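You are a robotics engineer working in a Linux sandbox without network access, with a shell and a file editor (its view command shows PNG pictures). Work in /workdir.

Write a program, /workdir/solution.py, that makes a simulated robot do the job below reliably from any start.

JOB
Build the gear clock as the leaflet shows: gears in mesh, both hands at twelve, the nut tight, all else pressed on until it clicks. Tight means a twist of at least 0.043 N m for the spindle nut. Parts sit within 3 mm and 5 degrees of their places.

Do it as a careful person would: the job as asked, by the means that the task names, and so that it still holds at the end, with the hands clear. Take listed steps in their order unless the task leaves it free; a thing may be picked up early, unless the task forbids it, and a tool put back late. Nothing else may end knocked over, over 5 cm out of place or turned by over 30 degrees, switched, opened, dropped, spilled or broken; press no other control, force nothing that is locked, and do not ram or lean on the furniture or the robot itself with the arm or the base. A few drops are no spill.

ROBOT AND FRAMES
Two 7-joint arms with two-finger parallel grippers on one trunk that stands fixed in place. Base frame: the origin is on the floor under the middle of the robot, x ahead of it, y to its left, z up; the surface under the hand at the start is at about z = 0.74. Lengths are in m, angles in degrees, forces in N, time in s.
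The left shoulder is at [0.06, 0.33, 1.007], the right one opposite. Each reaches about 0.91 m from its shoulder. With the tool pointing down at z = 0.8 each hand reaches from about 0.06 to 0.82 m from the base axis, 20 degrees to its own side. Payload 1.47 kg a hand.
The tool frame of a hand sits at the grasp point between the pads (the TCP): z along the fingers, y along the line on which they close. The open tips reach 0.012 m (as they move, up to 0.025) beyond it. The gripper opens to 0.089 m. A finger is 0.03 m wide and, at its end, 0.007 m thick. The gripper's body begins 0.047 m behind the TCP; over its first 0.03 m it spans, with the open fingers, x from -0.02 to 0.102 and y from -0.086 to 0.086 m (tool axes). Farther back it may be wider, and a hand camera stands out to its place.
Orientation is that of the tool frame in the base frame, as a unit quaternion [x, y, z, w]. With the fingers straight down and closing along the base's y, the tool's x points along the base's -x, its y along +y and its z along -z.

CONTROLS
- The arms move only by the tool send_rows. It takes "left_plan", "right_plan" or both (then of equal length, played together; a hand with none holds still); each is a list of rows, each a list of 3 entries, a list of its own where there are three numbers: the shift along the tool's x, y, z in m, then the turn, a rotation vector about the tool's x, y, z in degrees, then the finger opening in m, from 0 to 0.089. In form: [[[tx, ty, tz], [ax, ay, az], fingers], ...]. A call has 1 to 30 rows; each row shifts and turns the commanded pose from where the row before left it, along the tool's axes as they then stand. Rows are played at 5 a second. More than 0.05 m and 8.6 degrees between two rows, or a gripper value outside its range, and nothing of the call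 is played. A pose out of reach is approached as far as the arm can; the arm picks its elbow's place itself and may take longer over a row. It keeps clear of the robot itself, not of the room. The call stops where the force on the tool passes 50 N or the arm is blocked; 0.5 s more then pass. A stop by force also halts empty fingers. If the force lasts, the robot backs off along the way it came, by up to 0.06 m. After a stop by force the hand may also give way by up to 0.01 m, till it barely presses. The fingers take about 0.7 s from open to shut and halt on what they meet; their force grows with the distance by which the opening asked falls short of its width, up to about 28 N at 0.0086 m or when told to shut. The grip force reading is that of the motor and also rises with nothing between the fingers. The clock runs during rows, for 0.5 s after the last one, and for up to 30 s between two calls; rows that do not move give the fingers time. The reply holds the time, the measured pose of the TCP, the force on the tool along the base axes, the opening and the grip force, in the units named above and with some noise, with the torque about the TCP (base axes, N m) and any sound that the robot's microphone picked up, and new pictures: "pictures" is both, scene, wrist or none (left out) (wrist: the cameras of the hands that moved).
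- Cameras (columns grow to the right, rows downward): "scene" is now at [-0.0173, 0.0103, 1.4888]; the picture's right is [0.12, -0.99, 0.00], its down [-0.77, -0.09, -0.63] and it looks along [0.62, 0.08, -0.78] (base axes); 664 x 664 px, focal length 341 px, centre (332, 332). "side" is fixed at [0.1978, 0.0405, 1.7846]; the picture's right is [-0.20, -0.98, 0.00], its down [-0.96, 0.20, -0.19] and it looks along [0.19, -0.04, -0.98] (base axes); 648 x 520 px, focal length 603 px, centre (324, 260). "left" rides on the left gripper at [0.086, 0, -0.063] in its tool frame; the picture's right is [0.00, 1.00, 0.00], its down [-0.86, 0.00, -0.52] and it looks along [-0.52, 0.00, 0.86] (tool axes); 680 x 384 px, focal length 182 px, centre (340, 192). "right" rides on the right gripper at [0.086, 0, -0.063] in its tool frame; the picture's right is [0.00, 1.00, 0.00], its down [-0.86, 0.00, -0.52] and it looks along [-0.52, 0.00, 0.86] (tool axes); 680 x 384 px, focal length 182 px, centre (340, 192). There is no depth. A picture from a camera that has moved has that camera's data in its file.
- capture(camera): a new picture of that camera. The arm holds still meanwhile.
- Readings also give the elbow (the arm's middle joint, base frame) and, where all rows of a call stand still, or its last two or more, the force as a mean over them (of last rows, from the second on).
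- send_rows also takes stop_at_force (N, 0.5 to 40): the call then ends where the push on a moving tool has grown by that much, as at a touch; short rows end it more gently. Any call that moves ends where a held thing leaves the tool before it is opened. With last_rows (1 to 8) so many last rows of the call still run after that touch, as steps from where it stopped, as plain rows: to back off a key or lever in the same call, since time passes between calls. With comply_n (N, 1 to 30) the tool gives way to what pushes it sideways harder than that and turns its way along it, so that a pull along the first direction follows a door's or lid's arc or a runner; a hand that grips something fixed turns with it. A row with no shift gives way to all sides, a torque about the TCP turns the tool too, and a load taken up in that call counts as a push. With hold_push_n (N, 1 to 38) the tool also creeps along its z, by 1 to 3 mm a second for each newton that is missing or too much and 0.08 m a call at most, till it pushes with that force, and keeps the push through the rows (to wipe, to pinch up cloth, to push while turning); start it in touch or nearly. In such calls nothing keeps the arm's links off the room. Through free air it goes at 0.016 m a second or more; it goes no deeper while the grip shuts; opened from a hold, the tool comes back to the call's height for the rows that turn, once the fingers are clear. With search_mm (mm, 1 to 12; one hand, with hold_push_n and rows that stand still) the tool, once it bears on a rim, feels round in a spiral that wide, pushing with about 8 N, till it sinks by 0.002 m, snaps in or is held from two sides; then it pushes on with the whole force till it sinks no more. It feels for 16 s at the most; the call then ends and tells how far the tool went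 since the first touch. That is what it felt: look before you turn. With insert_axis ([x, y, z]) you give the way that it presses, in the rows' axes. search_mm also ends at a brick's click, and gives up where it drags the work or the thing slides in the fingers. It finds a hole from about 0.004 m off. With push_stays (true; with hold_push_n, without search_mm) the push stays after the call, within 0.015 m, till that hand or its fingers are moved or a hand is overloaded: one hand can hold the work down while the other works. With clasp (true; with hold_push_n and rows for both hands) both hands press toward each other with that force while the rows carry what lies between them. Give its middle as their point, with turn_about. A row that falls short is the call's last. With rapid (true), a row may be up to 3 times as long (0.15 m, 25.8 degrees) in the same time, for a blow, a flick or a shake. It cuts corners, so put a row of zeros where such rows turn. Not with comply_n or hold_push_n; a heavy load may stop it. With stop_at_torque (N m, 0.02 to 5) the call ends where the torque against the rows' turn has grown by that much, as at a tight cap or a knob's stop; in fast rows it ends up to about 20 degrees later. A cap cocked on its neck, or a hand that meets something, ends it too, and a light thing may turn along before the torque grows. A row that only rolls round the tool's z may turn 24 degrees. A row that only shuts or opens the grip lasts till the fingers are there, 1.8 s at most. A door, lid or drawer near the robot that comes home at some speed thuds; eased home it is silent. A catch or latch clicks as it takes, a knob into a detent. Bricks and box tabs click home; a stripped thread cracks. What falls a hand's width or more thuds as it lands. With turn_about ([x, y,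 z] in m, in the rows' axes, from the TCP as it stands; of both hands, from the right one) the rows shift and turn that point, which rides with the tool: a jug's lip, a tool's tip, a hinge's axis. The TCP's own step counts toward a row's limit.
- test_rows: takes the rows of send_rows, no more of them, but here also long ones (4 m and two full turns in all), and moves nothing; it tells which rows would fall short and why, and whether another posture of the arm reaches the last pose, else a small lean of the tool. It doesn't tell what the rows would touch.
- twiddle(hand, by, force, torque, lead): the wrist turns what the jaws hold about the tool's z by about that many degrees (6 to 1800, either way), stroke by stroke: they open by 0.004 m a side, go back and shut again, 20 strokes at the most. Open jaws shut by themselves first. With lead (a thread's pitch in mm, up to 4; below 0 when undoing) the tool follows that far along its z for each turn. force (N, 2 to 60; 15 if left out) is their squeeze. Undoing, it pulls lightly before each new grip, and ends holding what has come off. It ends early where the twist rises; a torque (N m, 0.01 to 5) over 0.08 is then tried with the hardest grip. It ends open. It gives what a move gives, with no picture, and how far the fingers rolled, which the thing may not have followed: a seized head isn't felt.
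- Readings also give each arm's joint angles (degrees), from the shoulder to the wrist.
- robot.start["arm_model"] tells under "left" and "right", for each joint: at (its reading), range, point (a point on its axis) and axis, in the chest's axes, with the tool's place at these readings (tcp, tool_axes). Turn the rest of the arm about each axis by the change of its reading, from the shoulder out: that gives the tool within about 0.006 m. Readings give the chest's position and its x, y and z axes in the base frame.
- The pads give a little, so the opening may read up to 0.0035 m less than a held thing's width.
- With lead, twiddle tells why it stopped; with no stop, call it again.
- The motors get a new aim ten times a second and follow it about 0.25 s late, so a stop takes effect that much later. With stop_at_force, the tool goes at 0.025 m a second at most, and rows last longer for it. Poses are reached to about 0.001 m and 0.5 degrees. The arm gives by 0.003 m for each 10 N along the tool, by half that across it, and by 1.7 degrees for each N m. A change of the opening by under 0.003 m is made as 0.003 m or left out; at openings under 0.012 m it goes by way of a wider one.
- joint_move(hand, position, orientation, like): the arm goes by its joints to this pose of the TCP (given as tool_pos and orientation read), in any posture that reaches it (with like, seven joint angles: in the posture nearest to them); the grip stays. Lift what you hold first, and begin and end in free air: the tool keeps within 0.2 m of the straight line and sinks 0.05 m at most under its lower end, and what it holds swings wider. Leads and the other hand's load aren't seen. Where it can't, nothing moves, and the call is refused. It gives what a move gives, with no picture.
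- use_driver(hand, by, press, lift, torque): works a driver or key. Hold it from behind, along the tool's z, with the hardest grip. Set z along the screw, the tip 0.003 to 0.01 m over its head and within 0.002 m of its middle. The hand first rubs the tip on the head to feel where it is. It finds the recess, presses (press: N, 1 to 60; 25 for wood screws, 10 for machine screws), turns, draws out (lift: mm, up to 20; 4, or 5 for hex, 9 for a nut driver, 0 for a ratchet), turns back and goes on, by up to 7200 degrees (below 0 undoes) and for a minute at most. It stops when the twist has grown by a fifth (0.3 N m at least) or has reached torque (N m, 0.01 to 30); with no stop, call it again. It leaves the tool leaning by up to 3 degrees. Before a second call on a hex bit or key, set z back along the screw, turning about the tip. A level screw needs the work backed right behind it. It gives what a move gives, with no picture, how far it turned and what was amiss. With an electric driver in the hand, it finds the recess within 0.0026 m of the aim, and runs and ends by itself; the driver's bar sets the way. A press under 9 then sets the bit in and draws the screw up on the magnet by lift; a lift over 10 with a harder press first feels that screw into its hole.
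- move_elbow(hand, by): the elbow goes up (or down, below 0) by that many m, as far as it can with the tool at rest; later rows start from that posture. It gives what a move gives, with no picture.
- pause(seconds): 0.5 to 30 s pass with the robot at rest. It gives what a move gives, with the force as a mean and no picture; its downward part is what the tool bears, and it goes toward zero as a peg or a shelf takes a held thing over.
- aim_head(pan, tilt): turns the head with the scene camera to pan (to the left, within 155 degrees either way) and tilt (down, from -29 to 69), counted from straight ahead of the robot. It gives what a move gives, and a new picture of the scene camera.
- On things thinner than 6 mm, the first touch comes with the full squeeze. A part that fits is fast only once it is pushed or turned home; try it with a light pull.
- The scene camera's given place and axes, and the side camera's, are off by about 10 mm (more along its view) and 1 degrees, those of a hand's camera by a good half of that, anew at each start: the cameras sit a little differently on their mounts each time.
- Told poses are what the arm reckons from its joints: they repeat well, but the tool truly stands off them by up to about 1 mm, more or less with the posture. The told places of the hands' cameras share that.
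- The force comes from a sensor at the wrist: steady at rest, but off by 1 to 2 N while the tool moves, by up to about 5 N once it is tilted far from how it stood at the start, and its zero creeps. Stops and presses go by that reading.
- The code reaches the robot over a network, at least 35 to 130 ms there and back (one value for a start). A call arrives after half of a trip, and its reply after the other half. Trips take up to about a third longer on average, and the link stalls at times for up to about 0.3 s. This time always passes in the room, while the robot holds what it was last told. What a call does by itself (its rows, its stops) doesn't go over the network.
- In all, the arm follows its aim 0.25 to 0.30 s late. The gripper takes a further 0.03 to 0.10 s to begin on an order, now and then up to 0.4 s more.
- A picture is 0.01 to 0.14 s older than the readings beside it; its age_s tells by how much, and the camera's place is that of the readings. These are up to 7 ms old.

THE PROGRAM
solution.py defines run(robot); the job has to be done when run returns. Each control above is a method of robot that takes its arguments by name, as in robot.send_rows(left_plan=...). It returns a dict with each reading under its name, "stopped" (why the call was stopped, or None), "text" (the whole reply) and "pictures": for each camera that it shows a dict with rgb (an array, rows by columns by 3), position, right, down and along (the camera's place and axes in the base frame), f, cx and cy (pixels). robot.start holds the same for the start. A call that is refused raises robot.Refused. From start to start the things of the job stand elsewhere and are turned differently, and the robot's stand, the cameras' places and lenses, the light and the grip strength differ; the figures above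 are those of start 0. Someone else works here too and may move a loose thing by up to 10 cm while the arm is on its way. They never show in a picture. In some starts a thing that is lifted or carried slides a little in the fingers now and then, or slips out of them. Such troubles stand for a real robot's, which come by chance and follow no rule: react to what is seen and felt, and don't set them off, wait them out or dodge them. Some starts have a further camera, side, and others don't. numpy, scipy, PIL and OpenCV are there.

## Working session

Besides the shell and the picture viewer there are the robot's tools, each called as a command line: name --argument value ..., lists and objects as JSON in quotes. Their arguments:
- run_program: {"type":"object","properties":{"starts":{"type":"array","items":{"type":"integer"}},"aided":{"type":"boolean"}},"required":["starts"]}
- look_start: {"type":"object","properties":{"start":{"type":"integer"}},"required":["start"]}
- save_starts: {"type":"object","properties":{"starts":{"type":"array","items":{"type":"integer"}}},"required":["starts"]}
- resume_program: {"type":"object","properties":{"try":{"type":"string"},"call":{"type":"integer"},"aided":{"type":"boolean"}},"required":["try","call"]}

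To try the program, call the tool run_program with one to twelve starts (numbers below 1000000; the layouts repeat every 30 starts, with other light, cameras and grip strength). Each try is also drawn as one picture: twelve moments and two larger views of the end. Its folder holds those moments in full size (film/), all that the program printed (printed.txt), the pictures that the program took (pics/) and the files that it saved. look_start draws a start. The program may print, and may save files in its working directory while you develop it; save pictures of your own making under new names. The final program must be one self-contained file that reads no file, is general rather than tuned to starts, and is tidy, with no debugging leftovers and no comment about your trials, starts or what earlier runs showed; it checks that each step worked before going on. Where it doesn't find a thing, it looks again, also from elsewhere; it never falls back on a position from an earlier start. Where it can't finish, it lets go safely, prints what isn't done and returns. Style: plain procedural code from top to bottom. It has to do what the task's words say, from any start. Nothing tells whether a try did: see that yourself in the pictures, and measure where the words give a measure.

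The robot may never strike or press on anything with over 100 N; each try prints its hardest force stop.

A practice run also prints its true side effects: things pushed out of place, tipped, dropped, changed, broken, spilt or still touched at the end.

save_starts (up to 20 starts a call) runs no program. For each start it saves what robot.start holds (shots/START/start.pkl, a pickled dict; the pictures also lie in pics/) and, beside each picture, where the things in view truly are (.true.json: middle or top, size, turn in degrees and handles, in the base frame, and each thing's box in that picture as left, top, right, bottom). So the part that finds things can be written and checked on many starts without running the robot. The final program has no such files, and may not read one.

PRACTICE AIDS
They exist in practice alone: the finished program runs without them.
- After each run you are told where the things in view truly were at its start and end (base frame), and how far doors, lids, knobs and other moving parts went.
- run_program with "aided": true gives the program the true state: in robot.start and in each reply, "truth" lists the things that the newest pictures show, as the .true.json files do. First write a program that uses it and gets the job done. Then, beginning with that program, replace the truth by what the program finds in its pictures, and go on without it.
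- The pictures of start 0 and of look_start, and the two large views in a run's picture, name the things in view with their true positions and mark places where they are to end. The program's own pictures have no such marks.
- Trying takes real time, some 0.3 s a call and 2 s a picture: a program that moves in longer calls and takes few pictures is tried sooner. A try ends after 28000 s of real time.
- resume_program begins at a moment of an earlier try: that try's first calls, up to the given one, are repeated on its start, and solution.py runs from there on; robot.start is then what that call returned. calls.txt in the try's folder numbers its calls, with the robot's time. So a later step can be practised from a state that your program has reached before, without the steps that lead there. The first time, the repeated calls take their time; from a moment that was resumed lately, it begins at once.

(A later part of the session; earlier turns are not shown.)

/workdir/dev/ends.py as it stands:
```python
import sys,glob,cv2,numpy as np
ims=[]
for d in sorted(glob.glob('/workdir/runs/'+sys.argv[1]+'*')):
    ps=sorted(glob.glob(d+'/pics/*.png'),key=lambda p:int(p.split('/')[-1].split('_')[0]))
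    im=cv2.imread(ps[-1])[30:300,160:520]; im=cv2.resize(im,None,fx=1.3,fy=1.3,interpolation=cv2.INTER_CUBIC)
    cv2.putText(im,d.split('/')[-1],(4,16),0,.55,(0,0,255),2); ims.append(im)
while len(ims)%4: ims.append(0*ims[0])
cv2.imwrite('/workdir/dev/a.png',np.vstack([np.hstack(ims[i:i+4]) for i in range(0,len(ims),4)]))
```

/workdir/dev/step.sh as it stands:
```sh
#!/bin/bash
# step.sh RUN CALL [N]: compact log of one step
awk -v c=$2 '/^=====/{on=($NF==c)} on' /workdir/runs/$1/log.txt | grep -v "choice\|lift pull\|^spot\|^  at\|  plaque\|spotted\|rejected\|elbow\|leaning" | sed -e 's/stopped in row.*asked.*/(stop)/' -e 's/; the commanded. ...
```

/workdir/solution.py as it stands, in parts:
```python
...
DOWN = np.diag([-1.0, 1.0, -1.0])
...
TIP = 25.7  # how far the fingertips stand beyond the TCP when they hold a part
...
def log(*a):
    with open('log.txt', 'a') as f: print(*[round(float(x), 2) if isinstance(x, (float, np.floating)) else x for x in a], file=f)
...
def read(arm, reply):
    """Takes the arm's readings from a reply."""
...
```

run_program --starts '[60,61,62,63,64,65,66,67,68,69,70,71]'

```text
start 60: the program ran to its end; ended at 1574 s after 1019 calls; force stops 0; side effects: none; picture: runs/040_start60/film.png
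truly, at the start (base frame, m): clock plaque middle [0.419, 0.086, 0.764], turned 174.0 degrees; brass gear middle [0.368, 0.277, 0.752], turned 22.0 degrees; silver gear middle [0.366, 0.357, 0.752], turned -13.0 degrees; copper gear middle [0.448, 0.359, 0.752], turned 8.0 degrees; black gear middle [0.45, 0.277, 0.752], turned -20.0 degrees; red axle cap middle [0.35, 0.427, 0.752], turned -90.0 degrees; red axle cap middle [0.396, 0.427, 0.752], turned -90.0 degrees; red axle cap middle [0.442, 0.427, 0.752], turned -90.0 degrees; red axle cap middle [0.488, 0.427, 0.752], turned -90.0 degrees; hour pearl middle [0.366, -0.136, 0.753], turned -97.0 degrees; hour pearl middle [0.36, -0.188, 0.753], turned -97.0 degrees; hour pearl middle [0.354, -0.239, 0.753], turned -97.0 degrees; hour pearl middle [0.348, -0.291, 0.753], turned -97.0 degrees; cream rose stud middle [0.413, -0.196, 0.756], turned -97.0 degrees; pink rose stud middle [0.4, -0.311, 0.756], turned -97.0 degrees; brown rose stud middle [0.42, -0.138, 0.756], turned -97.0 degrees
truly, at the end (base frame, m): clock plaque middle [0.42, 0.085, 0.764], turned 174.0 degrees; brass gear middle [0.374, 0.052, 0.766], turned -22.0 degrees; silver gear middle [0.338, 0.07, 0.766], turned -49.0 degrees; copper gear middle [0.345, 0.108, 0.766], turned -39.0 degrees; black gear middle [0.381, 0.116, 0.766], turned -40.0 degrees; red axle cap middle [0.345, 0.108, 0.779], turned -155.0 degrees; red axle cap middle [0.381, 0.117, 0.779], turned -143.0 degrees; red axle cap middle [0.337, 0.071, 0.779], turned -147.0 degrees; red axle cap middle [0.374, 0.052, 0.78], turned -147.0 degrees; hour pearl middle [0.524, 0.07, 0.768], turned -87.0 degrees; hour pearl middle [0.472, 0.028, 0.768], turned -80.0 degrees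; hour pearl middle [0.431, 0.08, 0.768], turned -36.0 degrees; hour pearl middle [0.483, 0.122, 0.768], turned -63.0 degrees; cream rose stud middle [0.414, 0.022, 0.768], turned -74.0 degrees; pink rose stud middle [0.312, 0.04, 0.768], turned -28.0 degrees; brown rose stud middle [0.325, 0.153, 0.768], turned -85.0 degrees
The clock is built.

start 61: the program ran to its end; ended at 1452 s after 972 calls; force stops 0; side effects: none; picture: runs/040_start61/film.png
truly, at the start (base frame, m): clock plaque middle [0.477, -0.018, 0.764], turned 17.0 degrees; brass gear middle [0.418, 0.227, 0.752], turned 22.0 degrees; silver gear middle [0.416, 0.307, 0.752], turned -13.0 degrees; copper gear middle [0.498, 0.309, 0.752], turned 8.0 degrees; black gear middle [0.5, 0.227, 0.752], turned -20.0 degrees; red axle cap middle [0.4, 0.377, 0.752], turned -90.0 degrees; red axle cap middle [0.446, 0.377, 0.752], turned -90.0 degrees; red axle cap middle [0.492, 0.377, 0.752], turned -90.0 degrees; red axle cap middle [0.538, 0.377, 0.752], turned -90.0 degrees; hour pearl middle [0.402, -0.195, 0.753], turned -90.0 degrees; hour pearl middle [0.402, -0.247, 0.753], turned -90.0 degrees; hour pearl middle [0.402, -0.299, 0.753], turned -90.0 degrees; hour pearl middle [0.402, -0.351, 0.753], turned -90.0 degrees; cream rose stud middle [0.456, -0.249, 0.756], turned -90.0 degrees; pink rose stud middle [0.456, -0.365, 0.756], turned -90.0 degrees; brown rose stud middle [0.456, -0.191, 0.756], turned -90.0 degrees
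truly, at the end (base frame, m): clock plaque middle [0.476, -0.02, 0.764], turned 18.0 degrees; brass gear middle [0.505, 0.029, 0.766], turned 6.0 degrees; silver gear middle [0.546, 0.027, 0.766], turned -45.0 degrees; copper gear middle [0.554, -0.009, 0.766], turned -13.0 degrees; black gear middle [0.525, -0.032, 0.766], turned -17.0 degrees; red axle cap middle [0.525, -0.032, 0.779], turned -150.0 degrees; red axle cap middle [0.554, -0.009, 0.779], turned -131.0 degrees; red axle cap middle [0.546, 0.028, 0.78], turned -133.0 degrees; red axle cap middle [0.505, 0.029, 0.779], turned -130.0 degrees; hour pearl middle [0.375, -0.048, 0.768], turned -70.0 degrees; hour pearl middle [0.405, 0.011, 0.768], turned -59.0 degrees; hour pearl middle [0.464, -0.019, 0.768], turned -40.0 degrees; hour pearl middle [0.434, -0.078, 0.768], turned -45.0 degrees; cream rose stud middle [0.455, 0.041, 0.768], turned -62.0 degrees; pink rose stud middle [0.556, 0.066, 0.768], turned -74.0 degrees; brown rose stud middle [0.59, -0.042, 0.768], turned -78.0 degrees
The clock is built.

start 62: the program ran to its end; ended at 1381 s after 903 calls; force stops 0; side effects: none; picture: runs/040_start62/film.png
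truly, at the start (base frame, m): clock plaque middle [0.483, 0.008, 0.764], turned -100.0 degrees; brass gear middle [0.418, 0.227, 0.752], turned 22.0 degrees; silver gear middle [0.416, 0.307, 0.752], turned -13.0 degrees; copper gear middle [0.498, 0.309, 0.752], turned 8.0 degrees; black gear middle [0.5, 0.227, 0.752], turned -20.0 degrees; red axle cap middle [0.4, 0.377, 0.752], turned -90.0 degrees; red axle cap middle [0.446, 0.377, 0.752], turned -90.0 degrees; red axle cap middle [0.492, 0.377, 0.752], turned -90.0 degrees; red axle cap middle [0.538, 0.377, 0.752], turned -90.0 degrees; hour pearl middle [0.402, -0.195, 0.753], turned -90.0 degrees; hour pearl middle [0.402, -0.247, 0.753], turned -90.0 degrees; hour pearl middle [0.402, -0.299, 0.753], turned -90.0 degrees; hour pearl middle [0.402, -0.351, 0.753], turned -90.0 degrees; cream rose stud middle [0.456, -0.249, 0.756], turned -90.0 degrees; pink rose stud middle [0.456, -0.365, 0.756], turned -90.0 degrees; brown rose stud middle [0.456, -0.191, 0.756], turned -90.0 degrees
truly, at the end (base frame, m): clock plaque middle [0.48, 0.007, 0.764], turned -99.0 degrees; brass gear middle [0.511, -0.04, 0.766], turned -20.0 degrees; silver gear middle [0.492, -0.076, 0.766], turned -31.0 degrees; copper gear middle [0.454, -0.067, 0.766], turned -26.0 degrees; black gear middle [0.447, -0.031, 0.766], turned -27.0 degrees; red axle cap middle [0.447, -0.031, 0.779], turned -144.0 degrees; red axle cap middle [0.454, -0.067, 0.779], turned -132.0 degrees; red axle cap middle [0.491, -0.076, 0.779], turned -144.0 degrees; red axle cap middle [0.511, -0.04, 0.779], turned -135.0 degrees; hour pearl middle [0.486, 0.018, 0.768], turned -70.0 degrees; hour pearl middle [0.54, 0.057, 0.768], turned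 -35.0 degrees; hour pearl middle [0.447, 0.071, 0.768], turned -40.0 degrees; hour pearl middle [0.501, 0.11, 0.768], turned -41.0 degrees; cream rose stud middle [0.543, -0.001, 0.768], turned -76.0 degrees; pink rose stud middle [0.52, -0.102, 0.768], turned -43.0 degrees; brown rose stud middle [0.409, -0.084, 0.768], turned -79.0 degrees
The clock is built.

start 63: the program ran to its end; ended at 1503 s after 1009 calls; force stops 0; side effects: none; picture: runs/040_start63/film.png
truly, at the start (base frame, m): clock plaque middle [0.382, 0.001, 0.764], turned -158.0 degrees; brass gear middle [0.307, 0.233, 0.752], turned 19.0 degrees; silver gear middle [0.31, 0.313, 0.752], turned -16.0 degrees; copper gear middle [0.392, 0.311, 0.752], turned 5.0 degrees; black gear middle [0.389, 0.229, 0.752], turned -23.0 degrees; red axle cap middle [0.297, 0.384, 0.752], turned -93.0 degrees; red axle cap middle [0.343, 0.382, 0.752], turned -93.0 degrees; red axle cap middle [0.389, 0.379, 0.752], turned -93.0 degrees; red axle cap middle [0.435, 0.377, 0.752], turned -93.0 degrees; hour pearl middle [0.302, -0.195, 0.753], turned -90.0 degrees; hour pearl middle [0.302, -0.247, 0.753], turned -90.0 degrees; hour pearl middle [0.302, -0.299, 0.753], turned -90.0 degrees; hour pearl middle [0.302, -0.351, 0.753], turned -90.0 degrees; cream rose stud middle [0.356, -0.249, 0.756], turned -90.0 degrees; pink rose stud middle [0.356, -0.365, 0.756], turned -90.0 degrees; brown rose stud middle [0.356, -0.191, 0.756], turned -90.0 degrees
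truly, at the end (base frame, m): clock plaque middle [0.381, 0.0, 0.764], turned -159.0 degrees; brass gear middle [0.356, -0.051, 0.766], turned 22.0 degrees; silver gear middle [0.315, -0.052, 0.766], turned -45.0 degrees; copper gear middle [0.304, -0.015, 0.766], turned -19.0 degrees; black gear middle [0.332, 0.009, 0.766], turned -41.0 degrees; red axle cap middle [0.331, 0.009, 0.779], turned -146.0 degrees; red axle cap middle [0.314, -0.051, 0.779], turned -145.0 degrees; red axle cap middle [0.355, -0.051, 0.779], turned -133.0 degrees; red axle cap middle [0.304, -0.015, 0.779], turned -129.0 degrees; hour pearl middle [0.42, 0.061, 0.768], turned -70.0 degrees; hour pearl middle [0.453, -0.027, 0.768], turned -65.0 degrees; hour pearl middle [0.393, 0.0, 0.768], turned -54.0 degrees; hour pearl middle [0.48, 0.034, 0.768], turned -41.0 degrees; cream rose stud middle [0.404, -0.06, 0.768], turned -60.0 degrees; pink rose stud middle [0.306, -0.09, 0.768], turned -94.0 degrees; brown rose stud middle [0.265, 0.016, 0.768], turned -67.0 degrees
The clock is built.

start 64: the program ran to its end; ended at 1551 s after 1003 calls; force stops 0; side effects: none; picture: runs/040_start64/film.png
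truly, at the start (base frame, m): clock plaque middle [0.592, -0.076, 0.764], turned 170.0 degrees; brass gear middle [0.511, 0.179, 0.752], turned 22.0 degrees; silver gear middle [0.509, 0.259, 0.752], turned -13.0 degrees; copper gear middle [0.591, 0.261, 0.752], turned 8.0 degrees; black gear middle [0.593, 0.179, 0.752], turned -20.0 degrees; red axle cap middle [0.493, 0.329, 0.752], turned -90.0 degrees; red axle cap middle [0.539, 0.329, 0.752], turned -90.0 degrees; red axle cap middle [0.585, 0.329, 0.752], turned -90.0 degrees; red axle cap middle [0.631, 0.328, 0.752], turned -90.0 degrees; hour pearl middle [0.502, -0.245, 0.753], turned -90.0 degrees; hour pearl middle [0.502, -0.297, 0.753], turned -90.0 degrees; hour pearl middle [0.502, -0.349, 0.753], turned -90.0 degrees; hour pearl middle [0.502, -0.401, 0.753], turned -90.0 degrees; cream rose stud middle [0.556, -0.299, 0.756], turned -90.0 degrees; pink rose stud middle [0.556, -0.415, 0.756], turned -90.0 degrees; brown rose stud middle [0.556, -0.241, 0.756], turned -90.0 degrees
truly, at the end (base frame, m): clock plaque middle [0.589, -0.076, 0.764], turned 169.0 degrees; brass gear middle [0.541, -0.105, 0.766], turned -1.0 degrees; silver gear middle [0.506, -0.084, 0.766], turned -57.0 degrees; copper gear middle [0.516, -0.048, 0.766], turned -41.0 degrees; black gear middle [0.552, -0.042, 0.766], turned 25.0 degrees; red axle cap middle [0.552, -0.042, 0.779], turned -149.0 degrees; red axle cap middle [0.516, -0.047, 0.78], turned -134.0 degrees; red axle cap middle [0.505, -0.084, 0.78], turned -130.0 degrees; red axle cap middle [0.541, -0.105, 0.779], turned -132.0 degrees; hour pearl middle [0.692, -0.1, 0.768], turned -78.0 degrees; hour pearl middle [0.636, -0.137, 0.768],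 turned -74.0 degrees; hour pearl middle [0.599, -0.082, 0.768], turned -62.0 degrees; hour pearl middle [0.655, -0.045, 0.768], turned -63.0 degrees; cream rose stud middle [0.578, -0.139, 0.768], turned -81.0 degrees; pink rose stud middle [0.478, -0.112, 0.768], turned -26.0 degrees; brown rose stud middle [0.5, -0.001, 0.768], turned -55.0 degrees
The clock is built.

start 65: the program ran to its end; ended at 1435 s after 885 calls; force stops 0; side effects: none; picture: runs/040_start65/film.png
truly, at the start (base frame, m): clock plaque middle [0.421, 0.105, 0.764], turned -86.0 degrees; brass gear middle [0.368, 0.327, 0.752], turned 22.0 degrees; silver gear middle [0.366, 0.407, 0.752], turned -13.0 degrees; copper gear middle [0.448, 0.409, 0.752], turned 8.0 degrees; black gear middle [0.45, 0.327, 0.752], turned -20.0 degrees; red axle cap middle [0.35, 0.477, 0.752], turned -90.0 degrees; red axle cap middle [0.396, 0.477, 0.752], turned -90.0 degrees; red axle cap middle [0.442, 0.477, 0.752], turned -90.0 degrees; red axle cap middle [0.488, 0.477, 0.752], turned -90.0 degrees; hour pearl middle [0.352, -0.095, 0.753], turned -90.0 degrees; hour pearl middle [0.352, -0.147, 0.753], turned -90.0 degrees; hour pearl middle [0.352, -0.199, 0.753], turned -90.0 degrees; hour pearl middle [0.352, -0.251, 0.753], turned -90.0 degrees; cream rose stud middle [0.406, -0.149, 0.756], turned -90.0 degrees; pink rose stud middle [0.406, -0.265, 0.756], turned -90.0 degrees; brown rose stud middle [0.406, -0.091, 0.756], turned -90.0 degrees
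truly, at the end (base frame, m): clock plaque middle [0.419, 0.104, 0.764], turned -86.0 degrees; brass gear middle [0.461, 0.065, 0.766], turned -13.0 degrees; silver gear middle [0.45, 0.025, 0.766], turned -77.0 degrees; copper gear middle [0.412, 0.025, 0.766], turned -44.0 degrees; black gear middle [0.396, 0.059, 0.766], turned -45.0 degrees; red axle cap middle [0.412, 0.026, 0.779], turned -152.0 degrees; red axle cap middle [0.396, 0.059, 0.78], turned -149.0 degrees; red axle cap middle [0.449, 0.025, 0.78], turned -149.0 degrees; red axle cap middle [0.461, 0.065, 0.779], turned -140.0 degrees; hour pearl middle [0.415, 0.209, 0.768], turned -82.0 degrees; hour pearl middle [0.466, 0.166, 0.768], turned -70.0 degrees; hour pearl middle [0.423, 0.115, 0.768], turned -73.0 degrees; hour pearl middle [0.372, 0.158, 0.768], turned -63.0 degrees; cream rose stud middle [0.483, 0.11, 0.768], turned -81.0 degrees; pink rose stud middle [0.484, 0.007, 0.768], turned -39.0 degrees; brown rose stud middle [0.371, -0.002, 0.768], turned -89.0 degrees
The clock is built.

start 66: the program ran to its end; ended at 1583 s after 1029 calls; force stops 0; side effects: none; picture: runs/040_start66/film.png
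truly, at the start (base frame, m): clock plaque middle [0.49, 0.005, 0.764], turned -81.0 degrees; brass gear middle [0.418, 0.227, 0.752], turned 22.0 degrees; silver gear middle [0.416, 0.307, 0.752], turned -13.0 degrees; copper gear middle [0.498, 0.309, 0.752], turned 8.0 degrees; black gear middle [0.5, 0.227, 0.752], turned -20.0 degrees; red axle cap middle [0.4, 0.377, 0.752], turned -90.0 degrees; red axle cap middle [0.446, 0.377, 0.752], turned -90.0 degrees; red axle cap middle [0.492, 0.377, 0.752], turned -90.0 degrees; red axle cap middle [0.538, 0.377, 0.752], turned -90.0 degrees; hour pearl middle [0.402, -0.195, 0.753], turned -90.0 degrees; hour pearl middle [0.402, -0.247, 0.753], turned -90.0 degrees; hour pearl middle [0.402, -0.299, 0.753], turned -90.0 degrees; hour pearl middle [0.402, -0.351, 0.753], turned -90.0 degrees; cream rose stud middle [0.456, -0.249, 0.756], turned -90.0 degrees; pink rose stud middle [0.456, -0.365, 0.756], turned -90.0 degrees; brown rose stud middle [0.456, -0.191, 0.756], turned -90.0 degrees
truly, at the end (base frame, m): clock plaque middle [0.489, 0.008, 0.764], turned -80.0 degrees; brass gear middle [0.533, -0.027, 0.766], turned 4.0 degrees; silver gear middle [0.526, -0.068, 0.766], turned -54.0 degrees; copper gear middle [0.488, -0.071, 0.766], turned -26.0 degrees; black gear middle [0.47, -0.039, 0.766], turned -16.0 degrees; red axle cap middle [0.47, -0.039, 0.779], turned -140.0 degrees; red axle cap middle [0.488, -0.071, 0.779], turned -141.0 degrees; red axle cap middle [0.526, -0.068, 0.779], turned -138.0 degrees; red axle cap middle [0.534, -0.027, 0.779], turned -131.0 degrees; hour pearl middle [0.437, 0.058, 0.768], turned -70.0 degrees; hour pearl middle [0.53, 0.074, 0.768], turned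 -62.0 degrees; hour pearl middle [0.491, 0.019, 0.768], turned -57.0 degrees; hour pearl middle [0.475, 0.112, 0.768], turned -47.0 degrees; cream rose stud middle [0.552, 0.02, 0.768], turned -41.0 degrees; pink rose stud middle [0.562, -0.083, 0.768], turned -43.0 degrees; brown rose stud middle [0.45, -0.102, 0.768], turned -65.0 degrees
The clock is built.

start 67: the program ran to its end; ended at 2421 s after 1593 calls; force stops 0; side effects: none; picture: runs/040_start67/film.png
truly, at the start (base frame, m): clock plaque middle [0.551, 0.118, 0.764], turned -92.0 degrees; brass gear middle [0.468, 0.327, 0.752], turned 22.0 degrees; silver gear middle [0.466, 0.407, 0.752], turned -13.0 degrees; copper gear middle [0.548, 0.409, 0.752], turned 8.0 degrees; black gear middle [0.55, 0.327, 0.752], turned -20.0 degrees; red axle cap middle [0.45, 0.477, 0.752], turned -90.0 degrees; red axle cap middle [0.496, 0.477, 0.752], turned -90.0 degrees; red axle cap middle [0.542, 0.477, 0.752], turned -90.0 degrees; red axle cap middle [0.588, 0.477, 0.752], turned -90.0 degrees; hour pearl middle [0.452, -0.095, 0.753], turned -90.0 degrees; hour pearl middle [0.452, -0.147, 0.753], turned -90.0 degrees; hour pearl middle [0.452, -0.199, 0.753], turned -90.0 degrees; hour pearl middle [0.452, -0.251, 0.753], turned -90.0 degrees; cream rose stud middle [0.506, -0.149, 0.756], turned -90.0 degrees; pink rose stud middle [0.506, -0.265, 0.756], turned -90.0 degrees; brown rose stud middle [0.506, -0.091, 0.756], turned -90.0 degrees
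truly, at the end (base frame, m): clock plaque middle [0.551, 0.115, 0.764], turned -93.0 degrees; brass gear middle [0.588, 0.071, 0.766], turned -9.0 degrees; silver gear middle [0.572, 0.033, 0.766], turned -71.0 degrees; copper gear middle [0.534, 0.038, 0.766], turned -34.0 degrees; black gear middle [0.523, 0.073, 0.766], turned -41.0 degrees; red axle cap middle [0.534, 0.038, 0.779], turned -144.0 degrees; red axle cap middle [0.523, 0.073, 0.779], turned -136.0 degrees; red axle cap middle [0.572, 0.033, 0.779], turned -137.0 degrees; red axle cap middle [0.587, 0.071, 0.779], turned -130.0 degrees; hour pearl middle [0.511, 0.175, 0.768], turned -82.0 degrees; hour pearl middle [0.605, 0.171, 0.768], turned -51.0 degrees; hour pearl middle [0.556, 0.126, 0.768], turned -82.0 degrees; hour pearl middle [0.56, 0.22, 0.768], turned -53.0 degrees; cream rose stud middle [0.615, 0.114, 0.768], turned -137.0 degrees; pink rose stud middle [0.603, 0.011, 0.768], turned -42.0 degrees; brown rose stud middle [0.49, 0.016, 0.768], turned -77.0 degrees
The clock is built.

start 68: the program ran to its end; ended at 1662 s after 1078 calls; force stops 0; side effects: none; picture: runs/040_start68/film.png
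truly, at the start (base frame, m): clock plaque middle [0.553, 0.064, 0.764], turned -88.0 degrees; brass gear middle [0.413, 0.278, 0.752], turned 20.0 degrees; silver gear middle [0.415, 0.358, 0.752], turned -15.0 degrees; copper gear middle [0.496, 0.357, 0.752], turned 6.0 degrees; black gear middle [0.495, 0.275, 0.752], turned -22.0 degrees; red axle cap middle [0.401, 0.429, 0.752], turned -92.0 degrees; red axle cap middle [0.447, 0.427, 0.752], turned -92.0 degrees; red axle cap middle [0.493, 0.425, 0.752], turned -92.0 degrees; red axle cap middle [0.539, 0.423, 0.752], turned -92.0 degrees; hour pearl middle [0.402, -0.145, 0.753], turned -90.0 degrees; hour pearl middle [0.402, -0.197, 0.753], turned -90.0 degrees; hour pearl middle [0.402, -0.249, 0.753], turned -90.0 degrees; hour pearl middle [0.402, -0.301, 0.753], turned -90.0 degrees; cream rose stud middle [0.456, -0.199, 0.756], turned -90.0 degrees; pink rose stud middle [0.456, -0.315, 0.756], turned -90.0 degrees; brown rose stud middle [0.456, -0.141, 0.756], turned -90.0 degrees
truly, at the end (base frame, m): clock plaque middle [0.551, 0.06, 0.764], turned -87.0 degrees; brass gear middle [0.591, 0.02, 0.766], turned -14.0 degrees; silver gear middle [0.579, -0.019, 0.766], turned -73.0 degrees; copper gear middle [0.541, -0.018, 0.766], turned -24.0 degrees; black gear middle [0.527, 0.016, 0.766], turned -41.0 degrees; red axle cap middle [0.527, 0.016, 0.779], turned -127.0 degrees; red axle cap middle [0.541, -0.018, 0.779], turned -143.0 degrees; red axle cap middle [0.591, 0.02, 0.779], turned -136.0 degrees; red axle cap middle [0.579, -0.019, 0.779], turned -131.0 degrees; hour pearl middle [0.55, 0.165, 0.768], turned -67.0 degrees; hour pearl middle [0.599, 0.121, 0.768], turned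 -67.0 degrees; hour pearl middle [0.555, 0.071, 0.768], turned -64.0 degrees; hour pearl middle [0.505, 0.116, 0.768], turned -46.0 degrees; cream rose stud middle [0.615, 0.064, 0.768], turned -68.0 degrees; pink rose stud middle [0.612, -0.039, 0.768], turned -49.0 degrees; brown rose stud middle [0.499, -0.044, 0.768], turned -85.0 degrees
The clock is built.

start 69: the program ran to its end; ended at 1503 s after 994 calls; force stops 0; side effects: none; picture: runs/040_start69/film.png
truly, at the start (base frame, m): clock plaque middle [0.469, -0.045, 0.764], turned 157.0 degrees; brass gear middle [0.426, 0.187, 0.752], turned 16.0 degrees; silver gear middle [0.432, 0.267, 0.752], turned -19.0 degrees; copper gear middle [0.513, 0.261, 0.752], turned 2.0 degrees; black gear middle [0.507, 0.179, 0.752], turned -26.0 degrees; red axle cap middle [0.422, 0.338, 0.752], turned -96.0 degrees; red axle cap middle [0.468, 0.334, 0.752], turned -96.0 degrees; red axle cap middle [0.514, 0.329, 0.752], turned -96.0 degrees; red axle cap middle [0.56, 0.325, 0.752], turned -96.0 degrees; hour pearl middle [0.4, -0.242, 0.753], turned -88.0 degrees; hour pearl middle [0.401, -0.294, 0.753], turned -88.0 degrees; hour pearl middle [0.403, -0.346, 0.753], turned -88.0 degrees; hour pearl middle [0.404, -0.398, 0.753], turned -88.0 degrees; cream rose stud middle [0.455, -0.294, 0.756], turned -88.0 degrees; pink rose stud middle [0.458, -0.41, 0.756], turned -88.0 degrees; brown rose stud middle [0.453, -0.236, 0.756], turned -88.0 degrees
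truly, at the end (base frame, m): clock plaque middle [0.469, -0.044, 0.764], turned 157.0 degrees; brass gear middle [0.415, -0.063, 0.766], turned -21.0 degrees; silver gear middle [0.385, -0.035, 0.766], turned -61.0 degrees; copper gear middle [0.403, -0.001, 0.766], turned -9.0 degrees; black gear middle [0.439, -0.003, 0.766], turned -13.0 degrees; red axle cap middle [0.439, -0.003, 0.779], turned -136.0 degrees; red axle cap middle [0.403, -0.001, 0.779], turned -135.0 degrees; red axle cap middle [0.385, -0.035, 0.779], turned -123.0 degrees; red axle cap middle [0.415, -0.063, 0.78], turned -137.0 degrees; hour pearl middle [0.502, -0.114, 0.768], turned -80.0 degrees; hour pearl middle [0.477, -0.052, 0.768], turned -40.0 degrees; hour pearl middle [0.539, -0.027, 0.768], turned -43.0 degrees; hour pearl middle [0.564, -0.089, 0.768], turned -50.0 degrees; cream rose stud middle [0.444, -0.104, 0.768], turned -57.0 degrees; pink rose stud middle [0.352, -0.057, 0.768], turned -28.0 degrees; brown rose stud middle [0.396, 0.047, 0.768], turned -51.0 degrees
The clock is built.

start 70: the program ran to its end; ended at 1548 s after 984 calls; force stops 0; side effects: none; picture: runs/040_start70/film.png
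truly, at the start (base frame, m): clock plaque middle [0.539, 0.08, 0.764], turned 4.0 degrees; brass gear middle [0.468, 0.327, 0.752], turned 22.0 degrees; silver gear middle [0.466, 0.407, 0.752], turned -13.0 degrees; copper gear middle [0.548, 0.409, 0.752], turned 8.0 degrees; black gear middle [0.55, 0.327, 0.752], turned -20.0 degrees; red axle cap middle [0.45, 0.477, 0.752], turned -90.0 degrees; red axle cap middle [0.496, 0.477, 0.752], turned -90.0 degrees; red axle cap middle [0.542, 0.477, 0.752], turned -90.0 degrees; red axle cap middle [0.588, 0.477, 0.752], turned -90.0 degrees; hour pearl middle [0.452, -0.095, 0.753], turned -90.0 degrees; hour pearl middle [0.452, -0.147, 0.753], turned -90.0 degrees; hour pearl middle [0.452, -0.199, 0.753], turned -90.0 degrees; hour pearl middle [0.452, -0.251, 0.753], turned -90.0 degrees; cream rose stud middle [0.506, -0.149, 0.756], turned -90.0 degrees; pink rose stud middle [0.506, -0.265, 0.756], turned -90.0 degrees; brown rose stud middle [0.506, -0.091, 0.756], turned -90.0 degrees
truly, at the end (base frame, m): clock plaque middle [0.538, 0.078, 0.764], turned 5.0 degrees; brass gear middle [0.576, 0.119, 0.766], turned -6.0 degrees; silver gear middle [0.616, 0.109, 0.766], turned -61.0 degrees; copper gear middle [0.616, 0.071, 0.766], turned -23.0 degrees; black gear middle [0.583, 0.055, 0.766], turned -71.0 degrees; red axle cap middle [0.616, 0.109, 0.779], turned -132.0 degrees; red axle cap middle [0.576, 0.119, 0.779], turned -125.0 degrees; red axle cap middle [0.616, 0.071, 0.779], turned -137.0 degrees; red axle cap middle [0.583, 0.055, 0.779], turned -127.0 degrees; hour pearl middle [0.433, 0.072, 0.768], turned -71.0 degrees; hour pearl middle [0.475, 0.123, 0.768], turned -74.0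 degrees; hour pearl middle [0.526, 0.081, 0.768], turned -58.0 degrees; hour pearl middle [0.484, 0.029, 0.768], turned -58.0 degrees; cream rose stud middle [0.531, 0.142, 0.768], turned -144.0 degrees; pink rose stud middle [0.634, 0.144, 0.768], turned -143.0 degrees; brown rose stud middle [0.644, 0.031, 0.768], turned -81.0 degrees
The clock is built.

start 71: the program ran to its end; ended at 1893 s after 1258 calls; force stops 0; side effects: none; picture: runs/040_start71/film.png
truly, at the start (base frame, m): clock plaque middle [0.59, 0.063, 0.764], turned 163.0 degrees; brass gear middle [0.503, 0.268, 0.752], turned 30.0 degrees; silver gear middle [0.49, 0.347, 0.752], turned -5.0 degrees; copper gear middle [0.571, 0.36, 0.752], turned 16.0 degrees; black gear middle [0.584, 0.279, 0.752], turned -12.0 degrees; red axle cap middle [0.464, 0.414, 0.752], turned -82.0 degrees; red axle cap middle [0.51, 0.42, 0.752], turned -82.0 degrees; red axle cap middle [0.555, 0.427, 0.752], turned -82.0 degrees; red axle cap middle [0.601, 0.433, 0.752], turned -82.0 degrees; hour pearl middle [0.472, -0.17, 0.753], turned -76.0 degrees; hour pearl middle [0.484, -0.221, 0.753], turned -76.0 degrees; hour pearl middle [0.496, -0.271, 0.753], turned -76.0 degrees; hour pearl middle [0.509, -0.322, 0.753], turned -76.0 degrees; cream rose stud middle [0.537, -0.21, 0.756], turned -76.0 degrees; pink rose stud middle [0.564, -0.323, 0.756], turned -76.0 degrees; brown rose stud middle [0.523, -0.154, 0.756], turned -76.0 degrees
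truly, at the end (base frame, m): clock plaque middle [0.567, 0.063, 0.764], turned 159.0 degrees; brass gear middle [0.514, 0.043, 0.766], turned -40.0 degrees; silver gear middle [0.483, 0.069, 0.766], turned -21.0 degrees; copper gear middle [0.5, 0.104, 0.766], turned 14.0 degrees; black gear middle [0.536, 0.103, 0.766], turned -44.0 degrees; red axle cap middle [0.536, 0.103, 0.78], turned -131.0 degrees; red axle cap middle [0.5, 0.104, 0.779], turned -119.0 degrees; red axle cap middle [0.483, 0.07, 0.779], turned -116.0 degrees; red axle cap middle [0.514, 0.043, 0.779], turned -136.0 degrees; hour pearl middle [0.603, -0.005, 0.768], turned -60.0 degrees; hour pearl middle [0.576, 0.055, 0.768], turned -33.0 degrees; hour pearl middle [0.636, 0.082, 0.768], turned -54.0 degrees; hour pearl middle [0.663, 0.022, 0.768], turned -56.0 degrees; cream rose stud middle [0.544, 0.003, 0.768], turned -54.0 degrees; pink rose stud middle [0.451, 0.046, 0.768], turned -29.0 degrees; brown rose stud middle [0.491, 0.152, 0.768], turned -53.0 degrees
The clock is built.
```

```bash
cd /workdir && rm -rf dev/src040 && cp -r src dev/src040 && cp solution.py dev/good_040.py && cat > dev/sum.py <<'EOF'
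"""One line per try: events, the hands' final error, the nut's twist, lean range."""
import sys,glob,re
for p in sys.argv[1:]:
  for d in sorted(glob.glob('/workdir/runs/'+p+'*')):
    t=open(d+'/log.txt').read(); out=[]
    for s in t.split('===== ')[1:]:
        h=s.split('\n')[0]
        ev=''.join({'GRASP failed':'g','TIP OVER':'T','PUT DOWN':'P','REFIND':'R','FASTEN failed':'F','LOST':'L','DRAW':'D','PUSH':'U','WARY':'.','GAUGE':'s','TURN on':'t','go short':'!','doubtful':'?'}[m] for m in re.findall('GRASP failed|TIP OVER|PUT DOWN|REFIND|FASTEN failed|LOST|DRAW|PUSH|WARY|GAUGE|TURN on|go short|doubtful',s))
        ev=re.sub(r'\.{4,}','~',ev)
        if ev: out.append(h.replace(' call ','@').replace(' rose','').replace(' hand','').replace(' gear','')+':'+(ev if len(ev)<26 else ev[:18]+'…'+ev[-6:]))
    bl={m[0]:m[1] for m in re.findall(r'blade (\w+) hand \S+ lacks (\S+)',t)}
    tw=re.findall(r'twists \[(.*?)\]',t,re.S); lean=[float(x) for x in re.findall(r'lean (\S+)',t)[3:]]
    print(d.split('/')[-1][4:],'hands',*bl.values(),'nut',tw[-1].split()[-1] if tw else None,'lean %.0f %.0f'%(min(lean),max(lean)),*out)
EOF
python3 dev/sum.py 040; python3 dev/elb.py 040 | cut -c1-90; python3 dev/ends.py 040
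```

```text
start60 hands -1.94 -0.09 nut 0.08 lean -94 37 brass@48:g minute@601:t
start61 hands -0.0 0.79 nut 0.11 lean -54 63 silver@74:g pearl@398:s hour@482:s minute@531:s cream@782:s
start62 hands 0.25 -0.19 nut 0.08 lean -68 67
start63 hands 15.43 -1.5 nut 0.07 lean -70 57 silver@80:t cap@268:g pearl@364:s hour@561:t cream@833:s
start64 hands -0.8 -0.64 nut 0.08 lean -76 61 black@136:!LT cap@244:s
start65 hands 1.04 0.84 nut 0.07 lean -71 32
start66 hands 0.28 -0.42 nut 0.12 lean -64 65 pearl@372:s hour@514:t cream@798:s
start67 hands -0.31 -1.41 nut 0.09 lean -61 80 silver@114:t cap@507:s pearl@601:P pearl@907:P hour@986:t minute@1066:P nut@1159:P
start68 hands 2.07 2.09 nut 0.14 lean -65 81 silver@74:t
start69 hands -0.4 -0.24 nut 0.1 lean -61 65 silver@77:t hour@491:t minute@551:t
start70 hands 1.63 0.36 nut 0.11 lean -82 88 hour@514:s cream@771:s pink@825:P
start71 hands 0.62 0.3 nut 0.13 lean -79 85 brass@48:DRgs pearl@511:P pearl@618:P hour@738:t minute@806:st teal@1172:Ps
040_start60 py 86 elbow [  84. -316. 1303.] [ 451. -106.  999.] tool [ 402. -312.  833.  -
040_start61 py -18 elbow [  73. -396. 1296.] [ 432. -165. 1036.] tool [ 455. -366.  833.  
040_start62 py 8 elbow [ 140. -383. 1288.] [ 546. -258.  997.] tool [ 455. -365.  833.  -4
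040_start63 py 1 elbow [  69. -409. 1293.] [ 428. -177. 1048.] tool [ 356. -367.  833.  -4
040_start64 py -76 elbow [  25. -442. 1280.] [ 398. -236. 1054.] tool [ 556. -414.  832.  
040_start65 py 105 elbow [ 105. -300. 1299.] [ 459.  -60. 1046.] tool [ 406. -265.  833.  
040_start66 py 5 elbow [  17. -391. 1295.] [ 364. -145. 1090.] tool [ 455. -366.  832.  -4
040_start67 py 118 elbow [  90. -310. 1302.] [ 454.  -90. 1011.] tool [ 507. -266.  834.  
040_start68 py 63 elbow [  71. -344. 1304.] [ 442. -135. 1024.] tool [ 455. -317.  832.  -
040_start69 py -44 elbow [  16. -451. 1275.] [ 390. -248. 1046.] tool [ 458. -410.  832.  
040_start70 py 80 elbow [  81. -317. 1303.] [ 451. -105. 1031.] tool [ 506. -268.  834.  -
040_start71 py 63 elbow [  74. -325. 1304.] [ 447. -115. 1048.] tool [ 565. -324.  832.  -
```

View /workdir/dev/a.png

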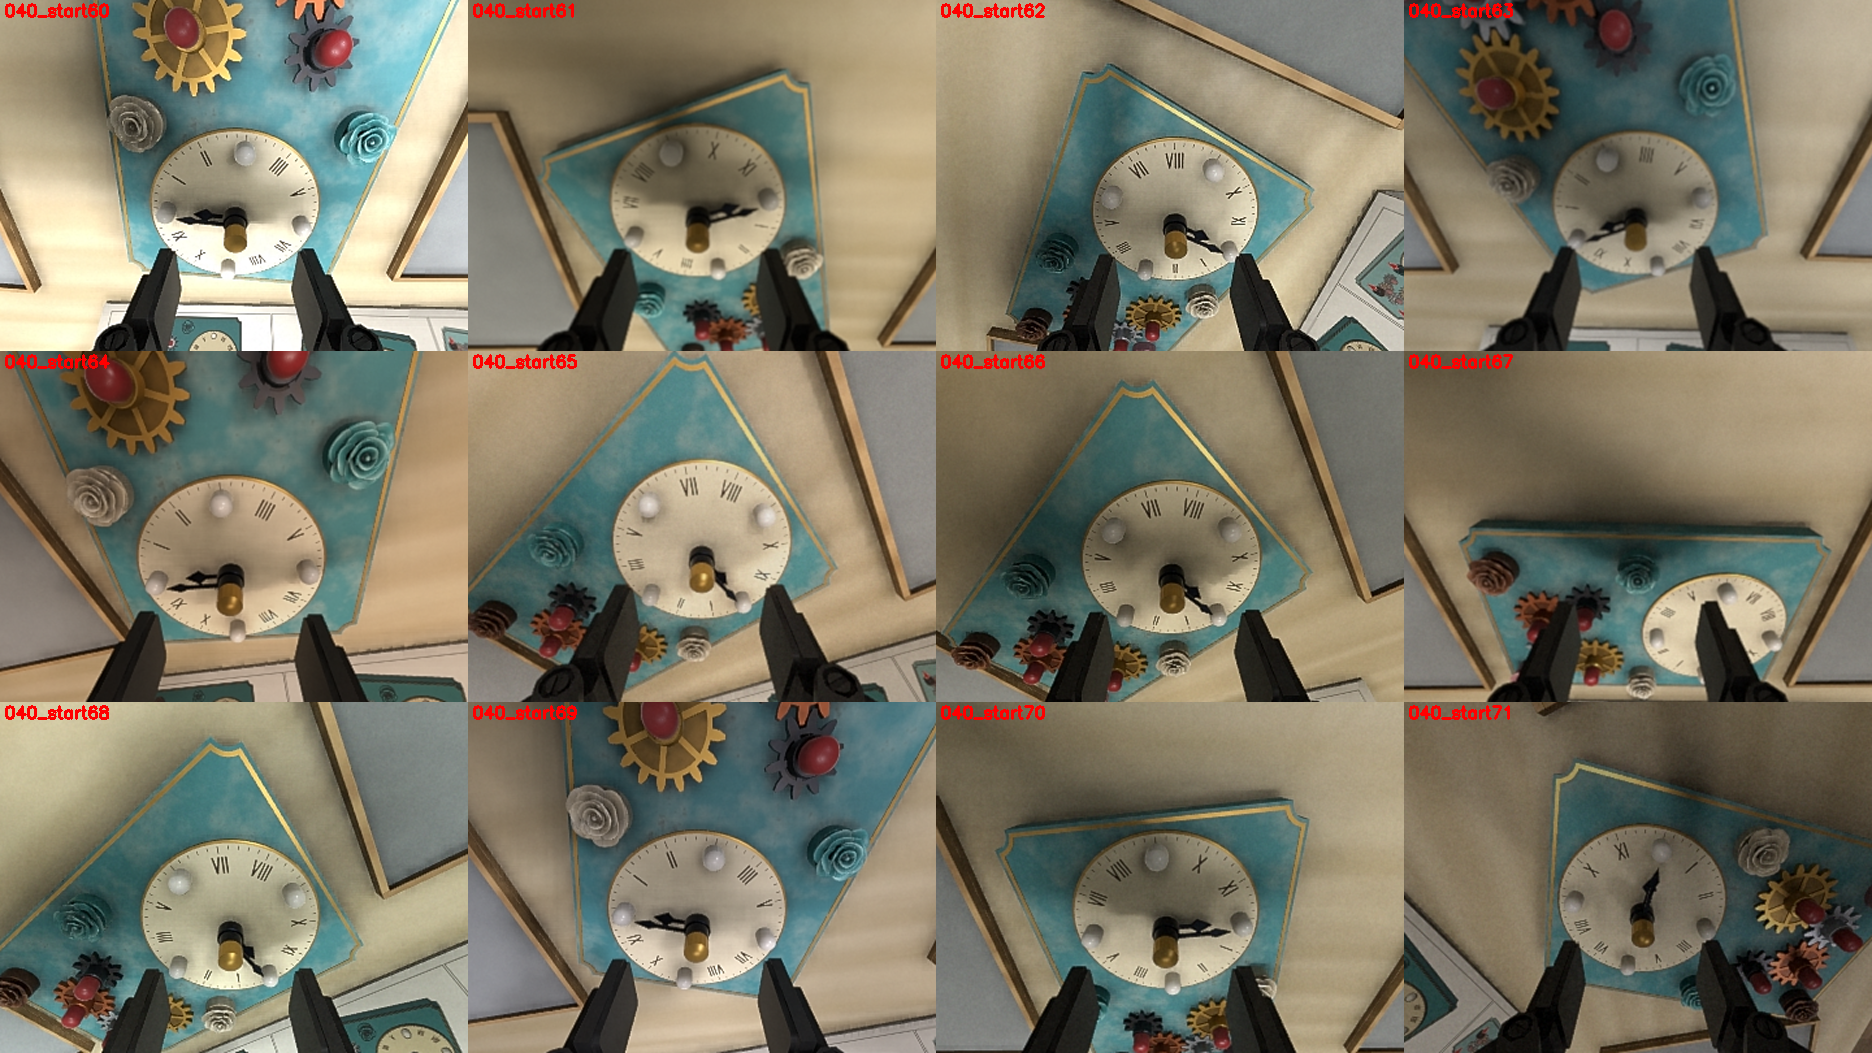

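```bash
cd /workdir && grep -n "blade\|TURN\|=====.*\(hour\|minute\|nut\|teal\)\|\[pic" runs/040_start63/log.txt | awk '/blade|TURN|=====/{print prev " " $0} /\[pic/{prev=$3}' | cut -c1-120; grep "blade" runs/040_start67/log.txt; grep -h "blade hour" runs/037*/log.txt runs/040*/log.txt | awk '{print $4, $6}' | tr '\n' '|'
```

```text
114 117:TURN on pin 12.03
538 411:===== hour hand call 561
608 440:  blade hour hand 0.62 lacks -5.76
608 441:TURN on pin -5.76
628 451:  blade hour hand 0.61 lacks -1.42
628 452:===== minute hand call 628
670 479:  blade minute hand 0.61 lacks -1.48
670 480:===== nut call 670
950 616:===== teal rose call 961
1000 646:  blade hour hand 0.48 lacks -1.26
1002 650:  blade hour hand 0.3 lacks -0.96
1004 654:  blade hour hand 0.08 lacks 15.43
1006 658:  blade minute hand 0.64 lacks -1.5
  blade hour hand 0.62 lacks -3.67
  blade hour hand 0.59 lacks -0.31
  blade minute hand 0.54 lacks -1.14
  blade minute hand 0.62 lacks -1.41
0.85 7.22|0.86 -0.02|0.69 0.12|0.75 -1.89|0.55 -2.04|0.26 0.6|0.21 4.91|0.85 -7.67|0.84 -0.44|0.76 -0.45|0.76 -2.69|0.77 -0.96|0.65 -0.97|0.37 1.29|0.63 1.76|0.15 26.55|0.52 1.79|0.63 1.85|0.49 0.18|0.65 0.74|0.16 21.41|0.51 0.6|0.61 0.67|0.48 1.6|0.6 2.37|0.44 0.4|0.56 0.57|0.77 0.82|0.14 -74.2|0.42 0.17|0.57 0.87|0.38 0.1|0.64 0.78|0.14 -94.05|0.4 0.02|0.64 1.43|0.81 -1.41|0.63 -1.15|0.42 0.79|0.61 1.11|0.2 -89.35|0.47 1.16|0.53 1.48|0.79 -1.8|0.59 -1.94|0.73 0.84|0.54 0.82|0.44 2.44|0.69 -0.0|0.53 -1.66|0.64 -0.42|0.29 -94.67|0.24 -2.18|0.57 0.25|0.62 -5.76|0.61 -1.42|0.48 -1.26|0.3 -0.96|0.08 15.43|0.82 -0.8|0.68 -0.8|0.58 0.59|0.65 0.94|0.15 -8.17|0.55 0.92|0.56 1.04|0.45 -2.84|0.67 -2.08|0.48 -0.86|0.68 0.04|0.33 -80.51|0.47 -0.15|0.63 0.28|0.62 -3.67|0.59 -0.31|0.49 -0.17|0.62 -0.71|0.14 18.07|0.51 1.5|0.66 2.07|0.85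 -12.69|0.84 -0.59|0.68 -0.4|0.82 1.52|0.65 1.63|0.84 -6.92|0.86 -0.73|0.47 -0.44|0.52 -0.5|0.51 0.62|
```

```bash
cd /workdir && W=250 dev/step.sh 039_start20 1702 12; echo; echo ======; W=250 dev/step.sh 039_start27 1462 24 | tail -15
```

```text
===== brown rose call 1702| survey (0, -270) right | felt -0.1 yaw -38.91 shift 0| grip 27.3 [ -0.25 0.6 -32.34 38.68] [ 505.42 -290.39 745.46]|TEST DROP brown rose [ 475.6 -207.6 833.1]|LOST 0.0 [ 475.6 -207.6 833.1]
1728  identify [ 476.76 -222.98 739.56 0. ] 0.54 72| felt -5.95 yaw -74.6 shift 10.5| grip 27.5 [ 10.57 0.6 -27.58 74.63] [ 476.82 -223.07 739.62]|TIP OVER [ 577.37 -106.35 760.56] -99.2 [ 0.17 -0.29 0.16] [-0.02 -0.07 0.11] [-51.7, 54.5, 60.8, 120.3
1746  identify [ 574.6 -113.69 754.56 250.04] 0.4 62| felt 3.72 yaw -100.2 shift 0| grip 27.3 [ -0.06 0.6 -30.74 350.27] [ 574.6 -113.69 760.56]|PUT DOWN [ 577.37 -106.35 760.56] -408.89
1762  identify [ 575.01 -105.95 765.56 -57.46] 0.39 62| felt 25.72 yaw -47.49 shift 10.5 X
1770  identify [ 575.68 -105.77 760.56 -58.61] 0.47 62| felt 4.98 yaw -66.5 shift 0| grip 29.3 [ 0.11 0.6 -31.34 7.82] [ 575.68 -105.77 760.56]|PUT DOWN [ 577.37 -106.35 760.56] -66.44
1786  identify [ 577.77 -106.47 760.56 -57.21] 0.41 62| felt 24.68 yaw -45.65 shift 10.5 X
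1794  identify [ 577.58 -106.25 760.56 -56.9 ] 0.41 62| felt 25.08 yaw -5.62 shift -10.5 X
1802  identify [ 577.27 -106.6 760.56 -56.92] 0.44 62| felt -0.12 yaw -120.64 shift -10.5| grip 20.9 [-10.72 0.6 -27.65 63.59] [ 577.26 -106.6 760.45]|PUT DOWN [ 577.37 -106.35 760.56] -122.21
1818  identify [ 577.47 -104.82 760.56 -39.31] 0.43 62| felt 22.58 yaw -33.48 shift 10.5 X
1826  identify [ 577.49 -104.87 760.56 -39.02] 0.44 62| felt 12.88 yaw -31.49 shift -10.5 X
1834  identify [ 577.43 -104.97 760.56 -38.53] 0.36 62| felt 4.38 yaw -102.5 shift -10.5| grip 20.9 [-10.43 0.6 -31.54 63.81] [ 577.43 -104.97 760.56]|PUT DOWN [ 577.37 -106.35 760.56] -122.43
1850  identify [ 576.1 -105.46 765.56 -44.93] 0.36 62| felt 25.72 yaw -40.49 shift 10.5 X

======
1542  identify [ 425.33 -150.2 757.55 81.2 ] 0.18 62| felt 4.96 yaw -8.74 shift -10.5| grip 0.0 [-10.79 0.6 -32.05 90.04] [ 425.33 -150.2 757.55] X
1554  identify [ 422.75 -150.07 751.55 83.46] 0.15 62| felt 0.14 yaw 83.07 shift 0| grip 0.0 [ 0.36 0.6 -27.91 0.52] [ 422.74 -150.08 757.68] X
1570  identify [ 507.29 -167.16 738.85 261.96] 0.36 62| felt 12.89 yaw -96.0 shift -10.5 X
1578  identify [ 512.13 -163.47 738.85 81.08] 0.29 62| felt 13.38 yaw 63.5 shift 10.5 X
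1588  identify none [ 516.89 -164.46 757.55 81.13] 0.12
1596  identify [ 508.27 -167.26 738.85 260.58] 0.3 62| doubtful
1600  identify [ 475.05 -176.05 738.85 0. ] 0.46 72| felt -4.74 yaw -97.65 shift 0| grip 29.7 [ -0.46 0.6 -27.59 97.54] [ 475.25 -176.2 740.11]|PUT DOWN [466.81 -2.43 759.85] -148.2
1616  identify [464.06 6.64 753.85 -0. ] 0.62 72| felt 1.23 yaw -88.2 shift -10.5| grip 27.3 [-10.84 0.6 -27.42 88.3 ] [464. 6.53 761.08]|PUT DOWN [466.81 -2.43 759.85] -138.96
1632  identify [466.95 0.2 753.85 -0. ] 0.71 72| felt 24.84 yaw -62.94 shift 10.5 X
1640  identify [466.82 0.08 753.85 -0. ] 0.67 72| felt 4.64 yaw 50.96 shift 10.5| grip 25.7 [ 10.68 0.6 -31.55 -50.93] [466.82 0.08 759.85]|TIP OVER [475.49 53.47 759.85] 89.88 [-0. 0.18 0.41] [-0. -0.19 -0.02] [-9.7, 25.6, 17.6, 130.4, 84.2, 64.1, -
1659  identify [480.08 54.65 764.85 89.32] 0.43 62| felt 0.98 yaw 13.76 shift 10.5| grip 20.8 [ 10.71 0.6 -27.47 75.77] [479.98 54.62 760.83]|PUT DOWN [475.49 53.47 759.85] -22.41
1675  identify [479.25 54.46 759.85 83.59] 0.45 62| felt 1.06 yaw -8.31 shift 0| grip 21.3 [ -0.4 0.6 -27.29 91.96] [479.15 54.44 760.91]|PUT DOWN [475.49 53.47 759.85] -38.61
1691  identify [477.96 53.25 764.85 78.73] 0.48 62| felt 1.08 yaw -6.51 shift 0| grip 20.5 [ -0.34 0.6 -27.27 85.27] [477.87 53.23 760.93]|PUT DOWN [475.49 53.47 759.85] -31.92
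1707  identify [476.16 54.84 759.85 78.2 ] 0.42 62| felt 26.24 yaw 58.53 shift 10.5 X
1714  identify [475.17 54.75 764.85 78.42] 0.49 62| felt 1.08 yaw 0.46 shift 0| grip 20.8 [ -0.18 0.6 -27.37 78.08] [475.12 54.74 760.93]|PUT DOWN [475.49 53.47 759.85] -24.72
```

```bash
cd /workdir && for r in "22 1560 476 1" "4 1596 503 -2" "10 1288 696 126"; do set -- $r; echo "== $1"; awk -v c=$2 '/^=====/{on=($NF==c)} on' runs/039_start$1/log.txt | python3 -c "
import sys,re,numpy as np
n=0
for l in sys.stdin:
    if '[pic' in l: p=l.split()[1]
    m=re.match(r'   (spotted|rejected|identify none|identify) \[(.*?)\] (\S+) ?(\d*)',l)
    if 'TEST' in l: print(l.strip())
    if m:
        v=[float(x) for x in m.group(2).split()]
        if np.hypot(v[0]-$3,v[1]-($4))<25 and n<14: n+=1; print(p,m.group(1)[:5]+m.group(1)[8:],np.round(v[:3]),m.group(3),m.group(4),end=' | ')
print()"; done
```

```text
== 22
TEST DROP brown rose [437.6  46.  832.3]
1616 spott [474.   2. 758.] 0.12 62 | 1619 ident [476.   3. 752.] 0.27 62 | 1789 spott [473.   3. 758.] 0.18 62 | 1793 ident [472.   3. 763.] 0.31 62 | 1828 spott [474.   2. 758.] 0.18 62 | 1946 ident [475.   2. 758.] 0.28 62 | 1956 ident [474.   1. 758.] 0.21 62 | 1963 ident [474.   1. 758.] 0.16 62 | 1971 ident none [475.   1. 752.] 0.14  | 1975 spott [479.  -4. 758.] 0.1 62 | 1975 spott [479.  -4. 758.] 0.15 62 | 1979 ident [473.  -1. 752.] 0.32 62 | 2009 spott [474.   2. 758.] 0.15 62 | 2012 ident [476.   3. 752.] 0.19 62 | 
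== 4
TEST DROP brown rose [481.2  52.4 834. ]
1617 spott [506.  -2. 760.] 0.13 0 | 1617 spott [506.  -2. 760.] 0.14 0 | 1621 ident [508.  -2. 754.] 0.23 0 | 1629 spott [507.   0. 760.] 0.16 0 | 1629 spott [491.   5. 760.] 0.07 62 | 1629 rejec [510.  -5. 760.] 0.14  | 1637 ident none [492.   0. 765.] 0.06  | 1762 spott [504.  -1. 760.] 0.19 62 | 1762 spott [504.  -1. 760.] 0.19 62 | 1831 spott [505.  -2. 760.] 0.07 0 | 1839 ident [507.  -2. 754.] 0.24 0 | 1843 spott [502.   2. 760.] 0.11 62 | 1843 rejec [510.  -5. 760.] 0.17  | 1871 spott [503.  -1. 760.] 0.06 0 | 
== 10
TEST DROP pink rose [539.  156.7 832.1]
```

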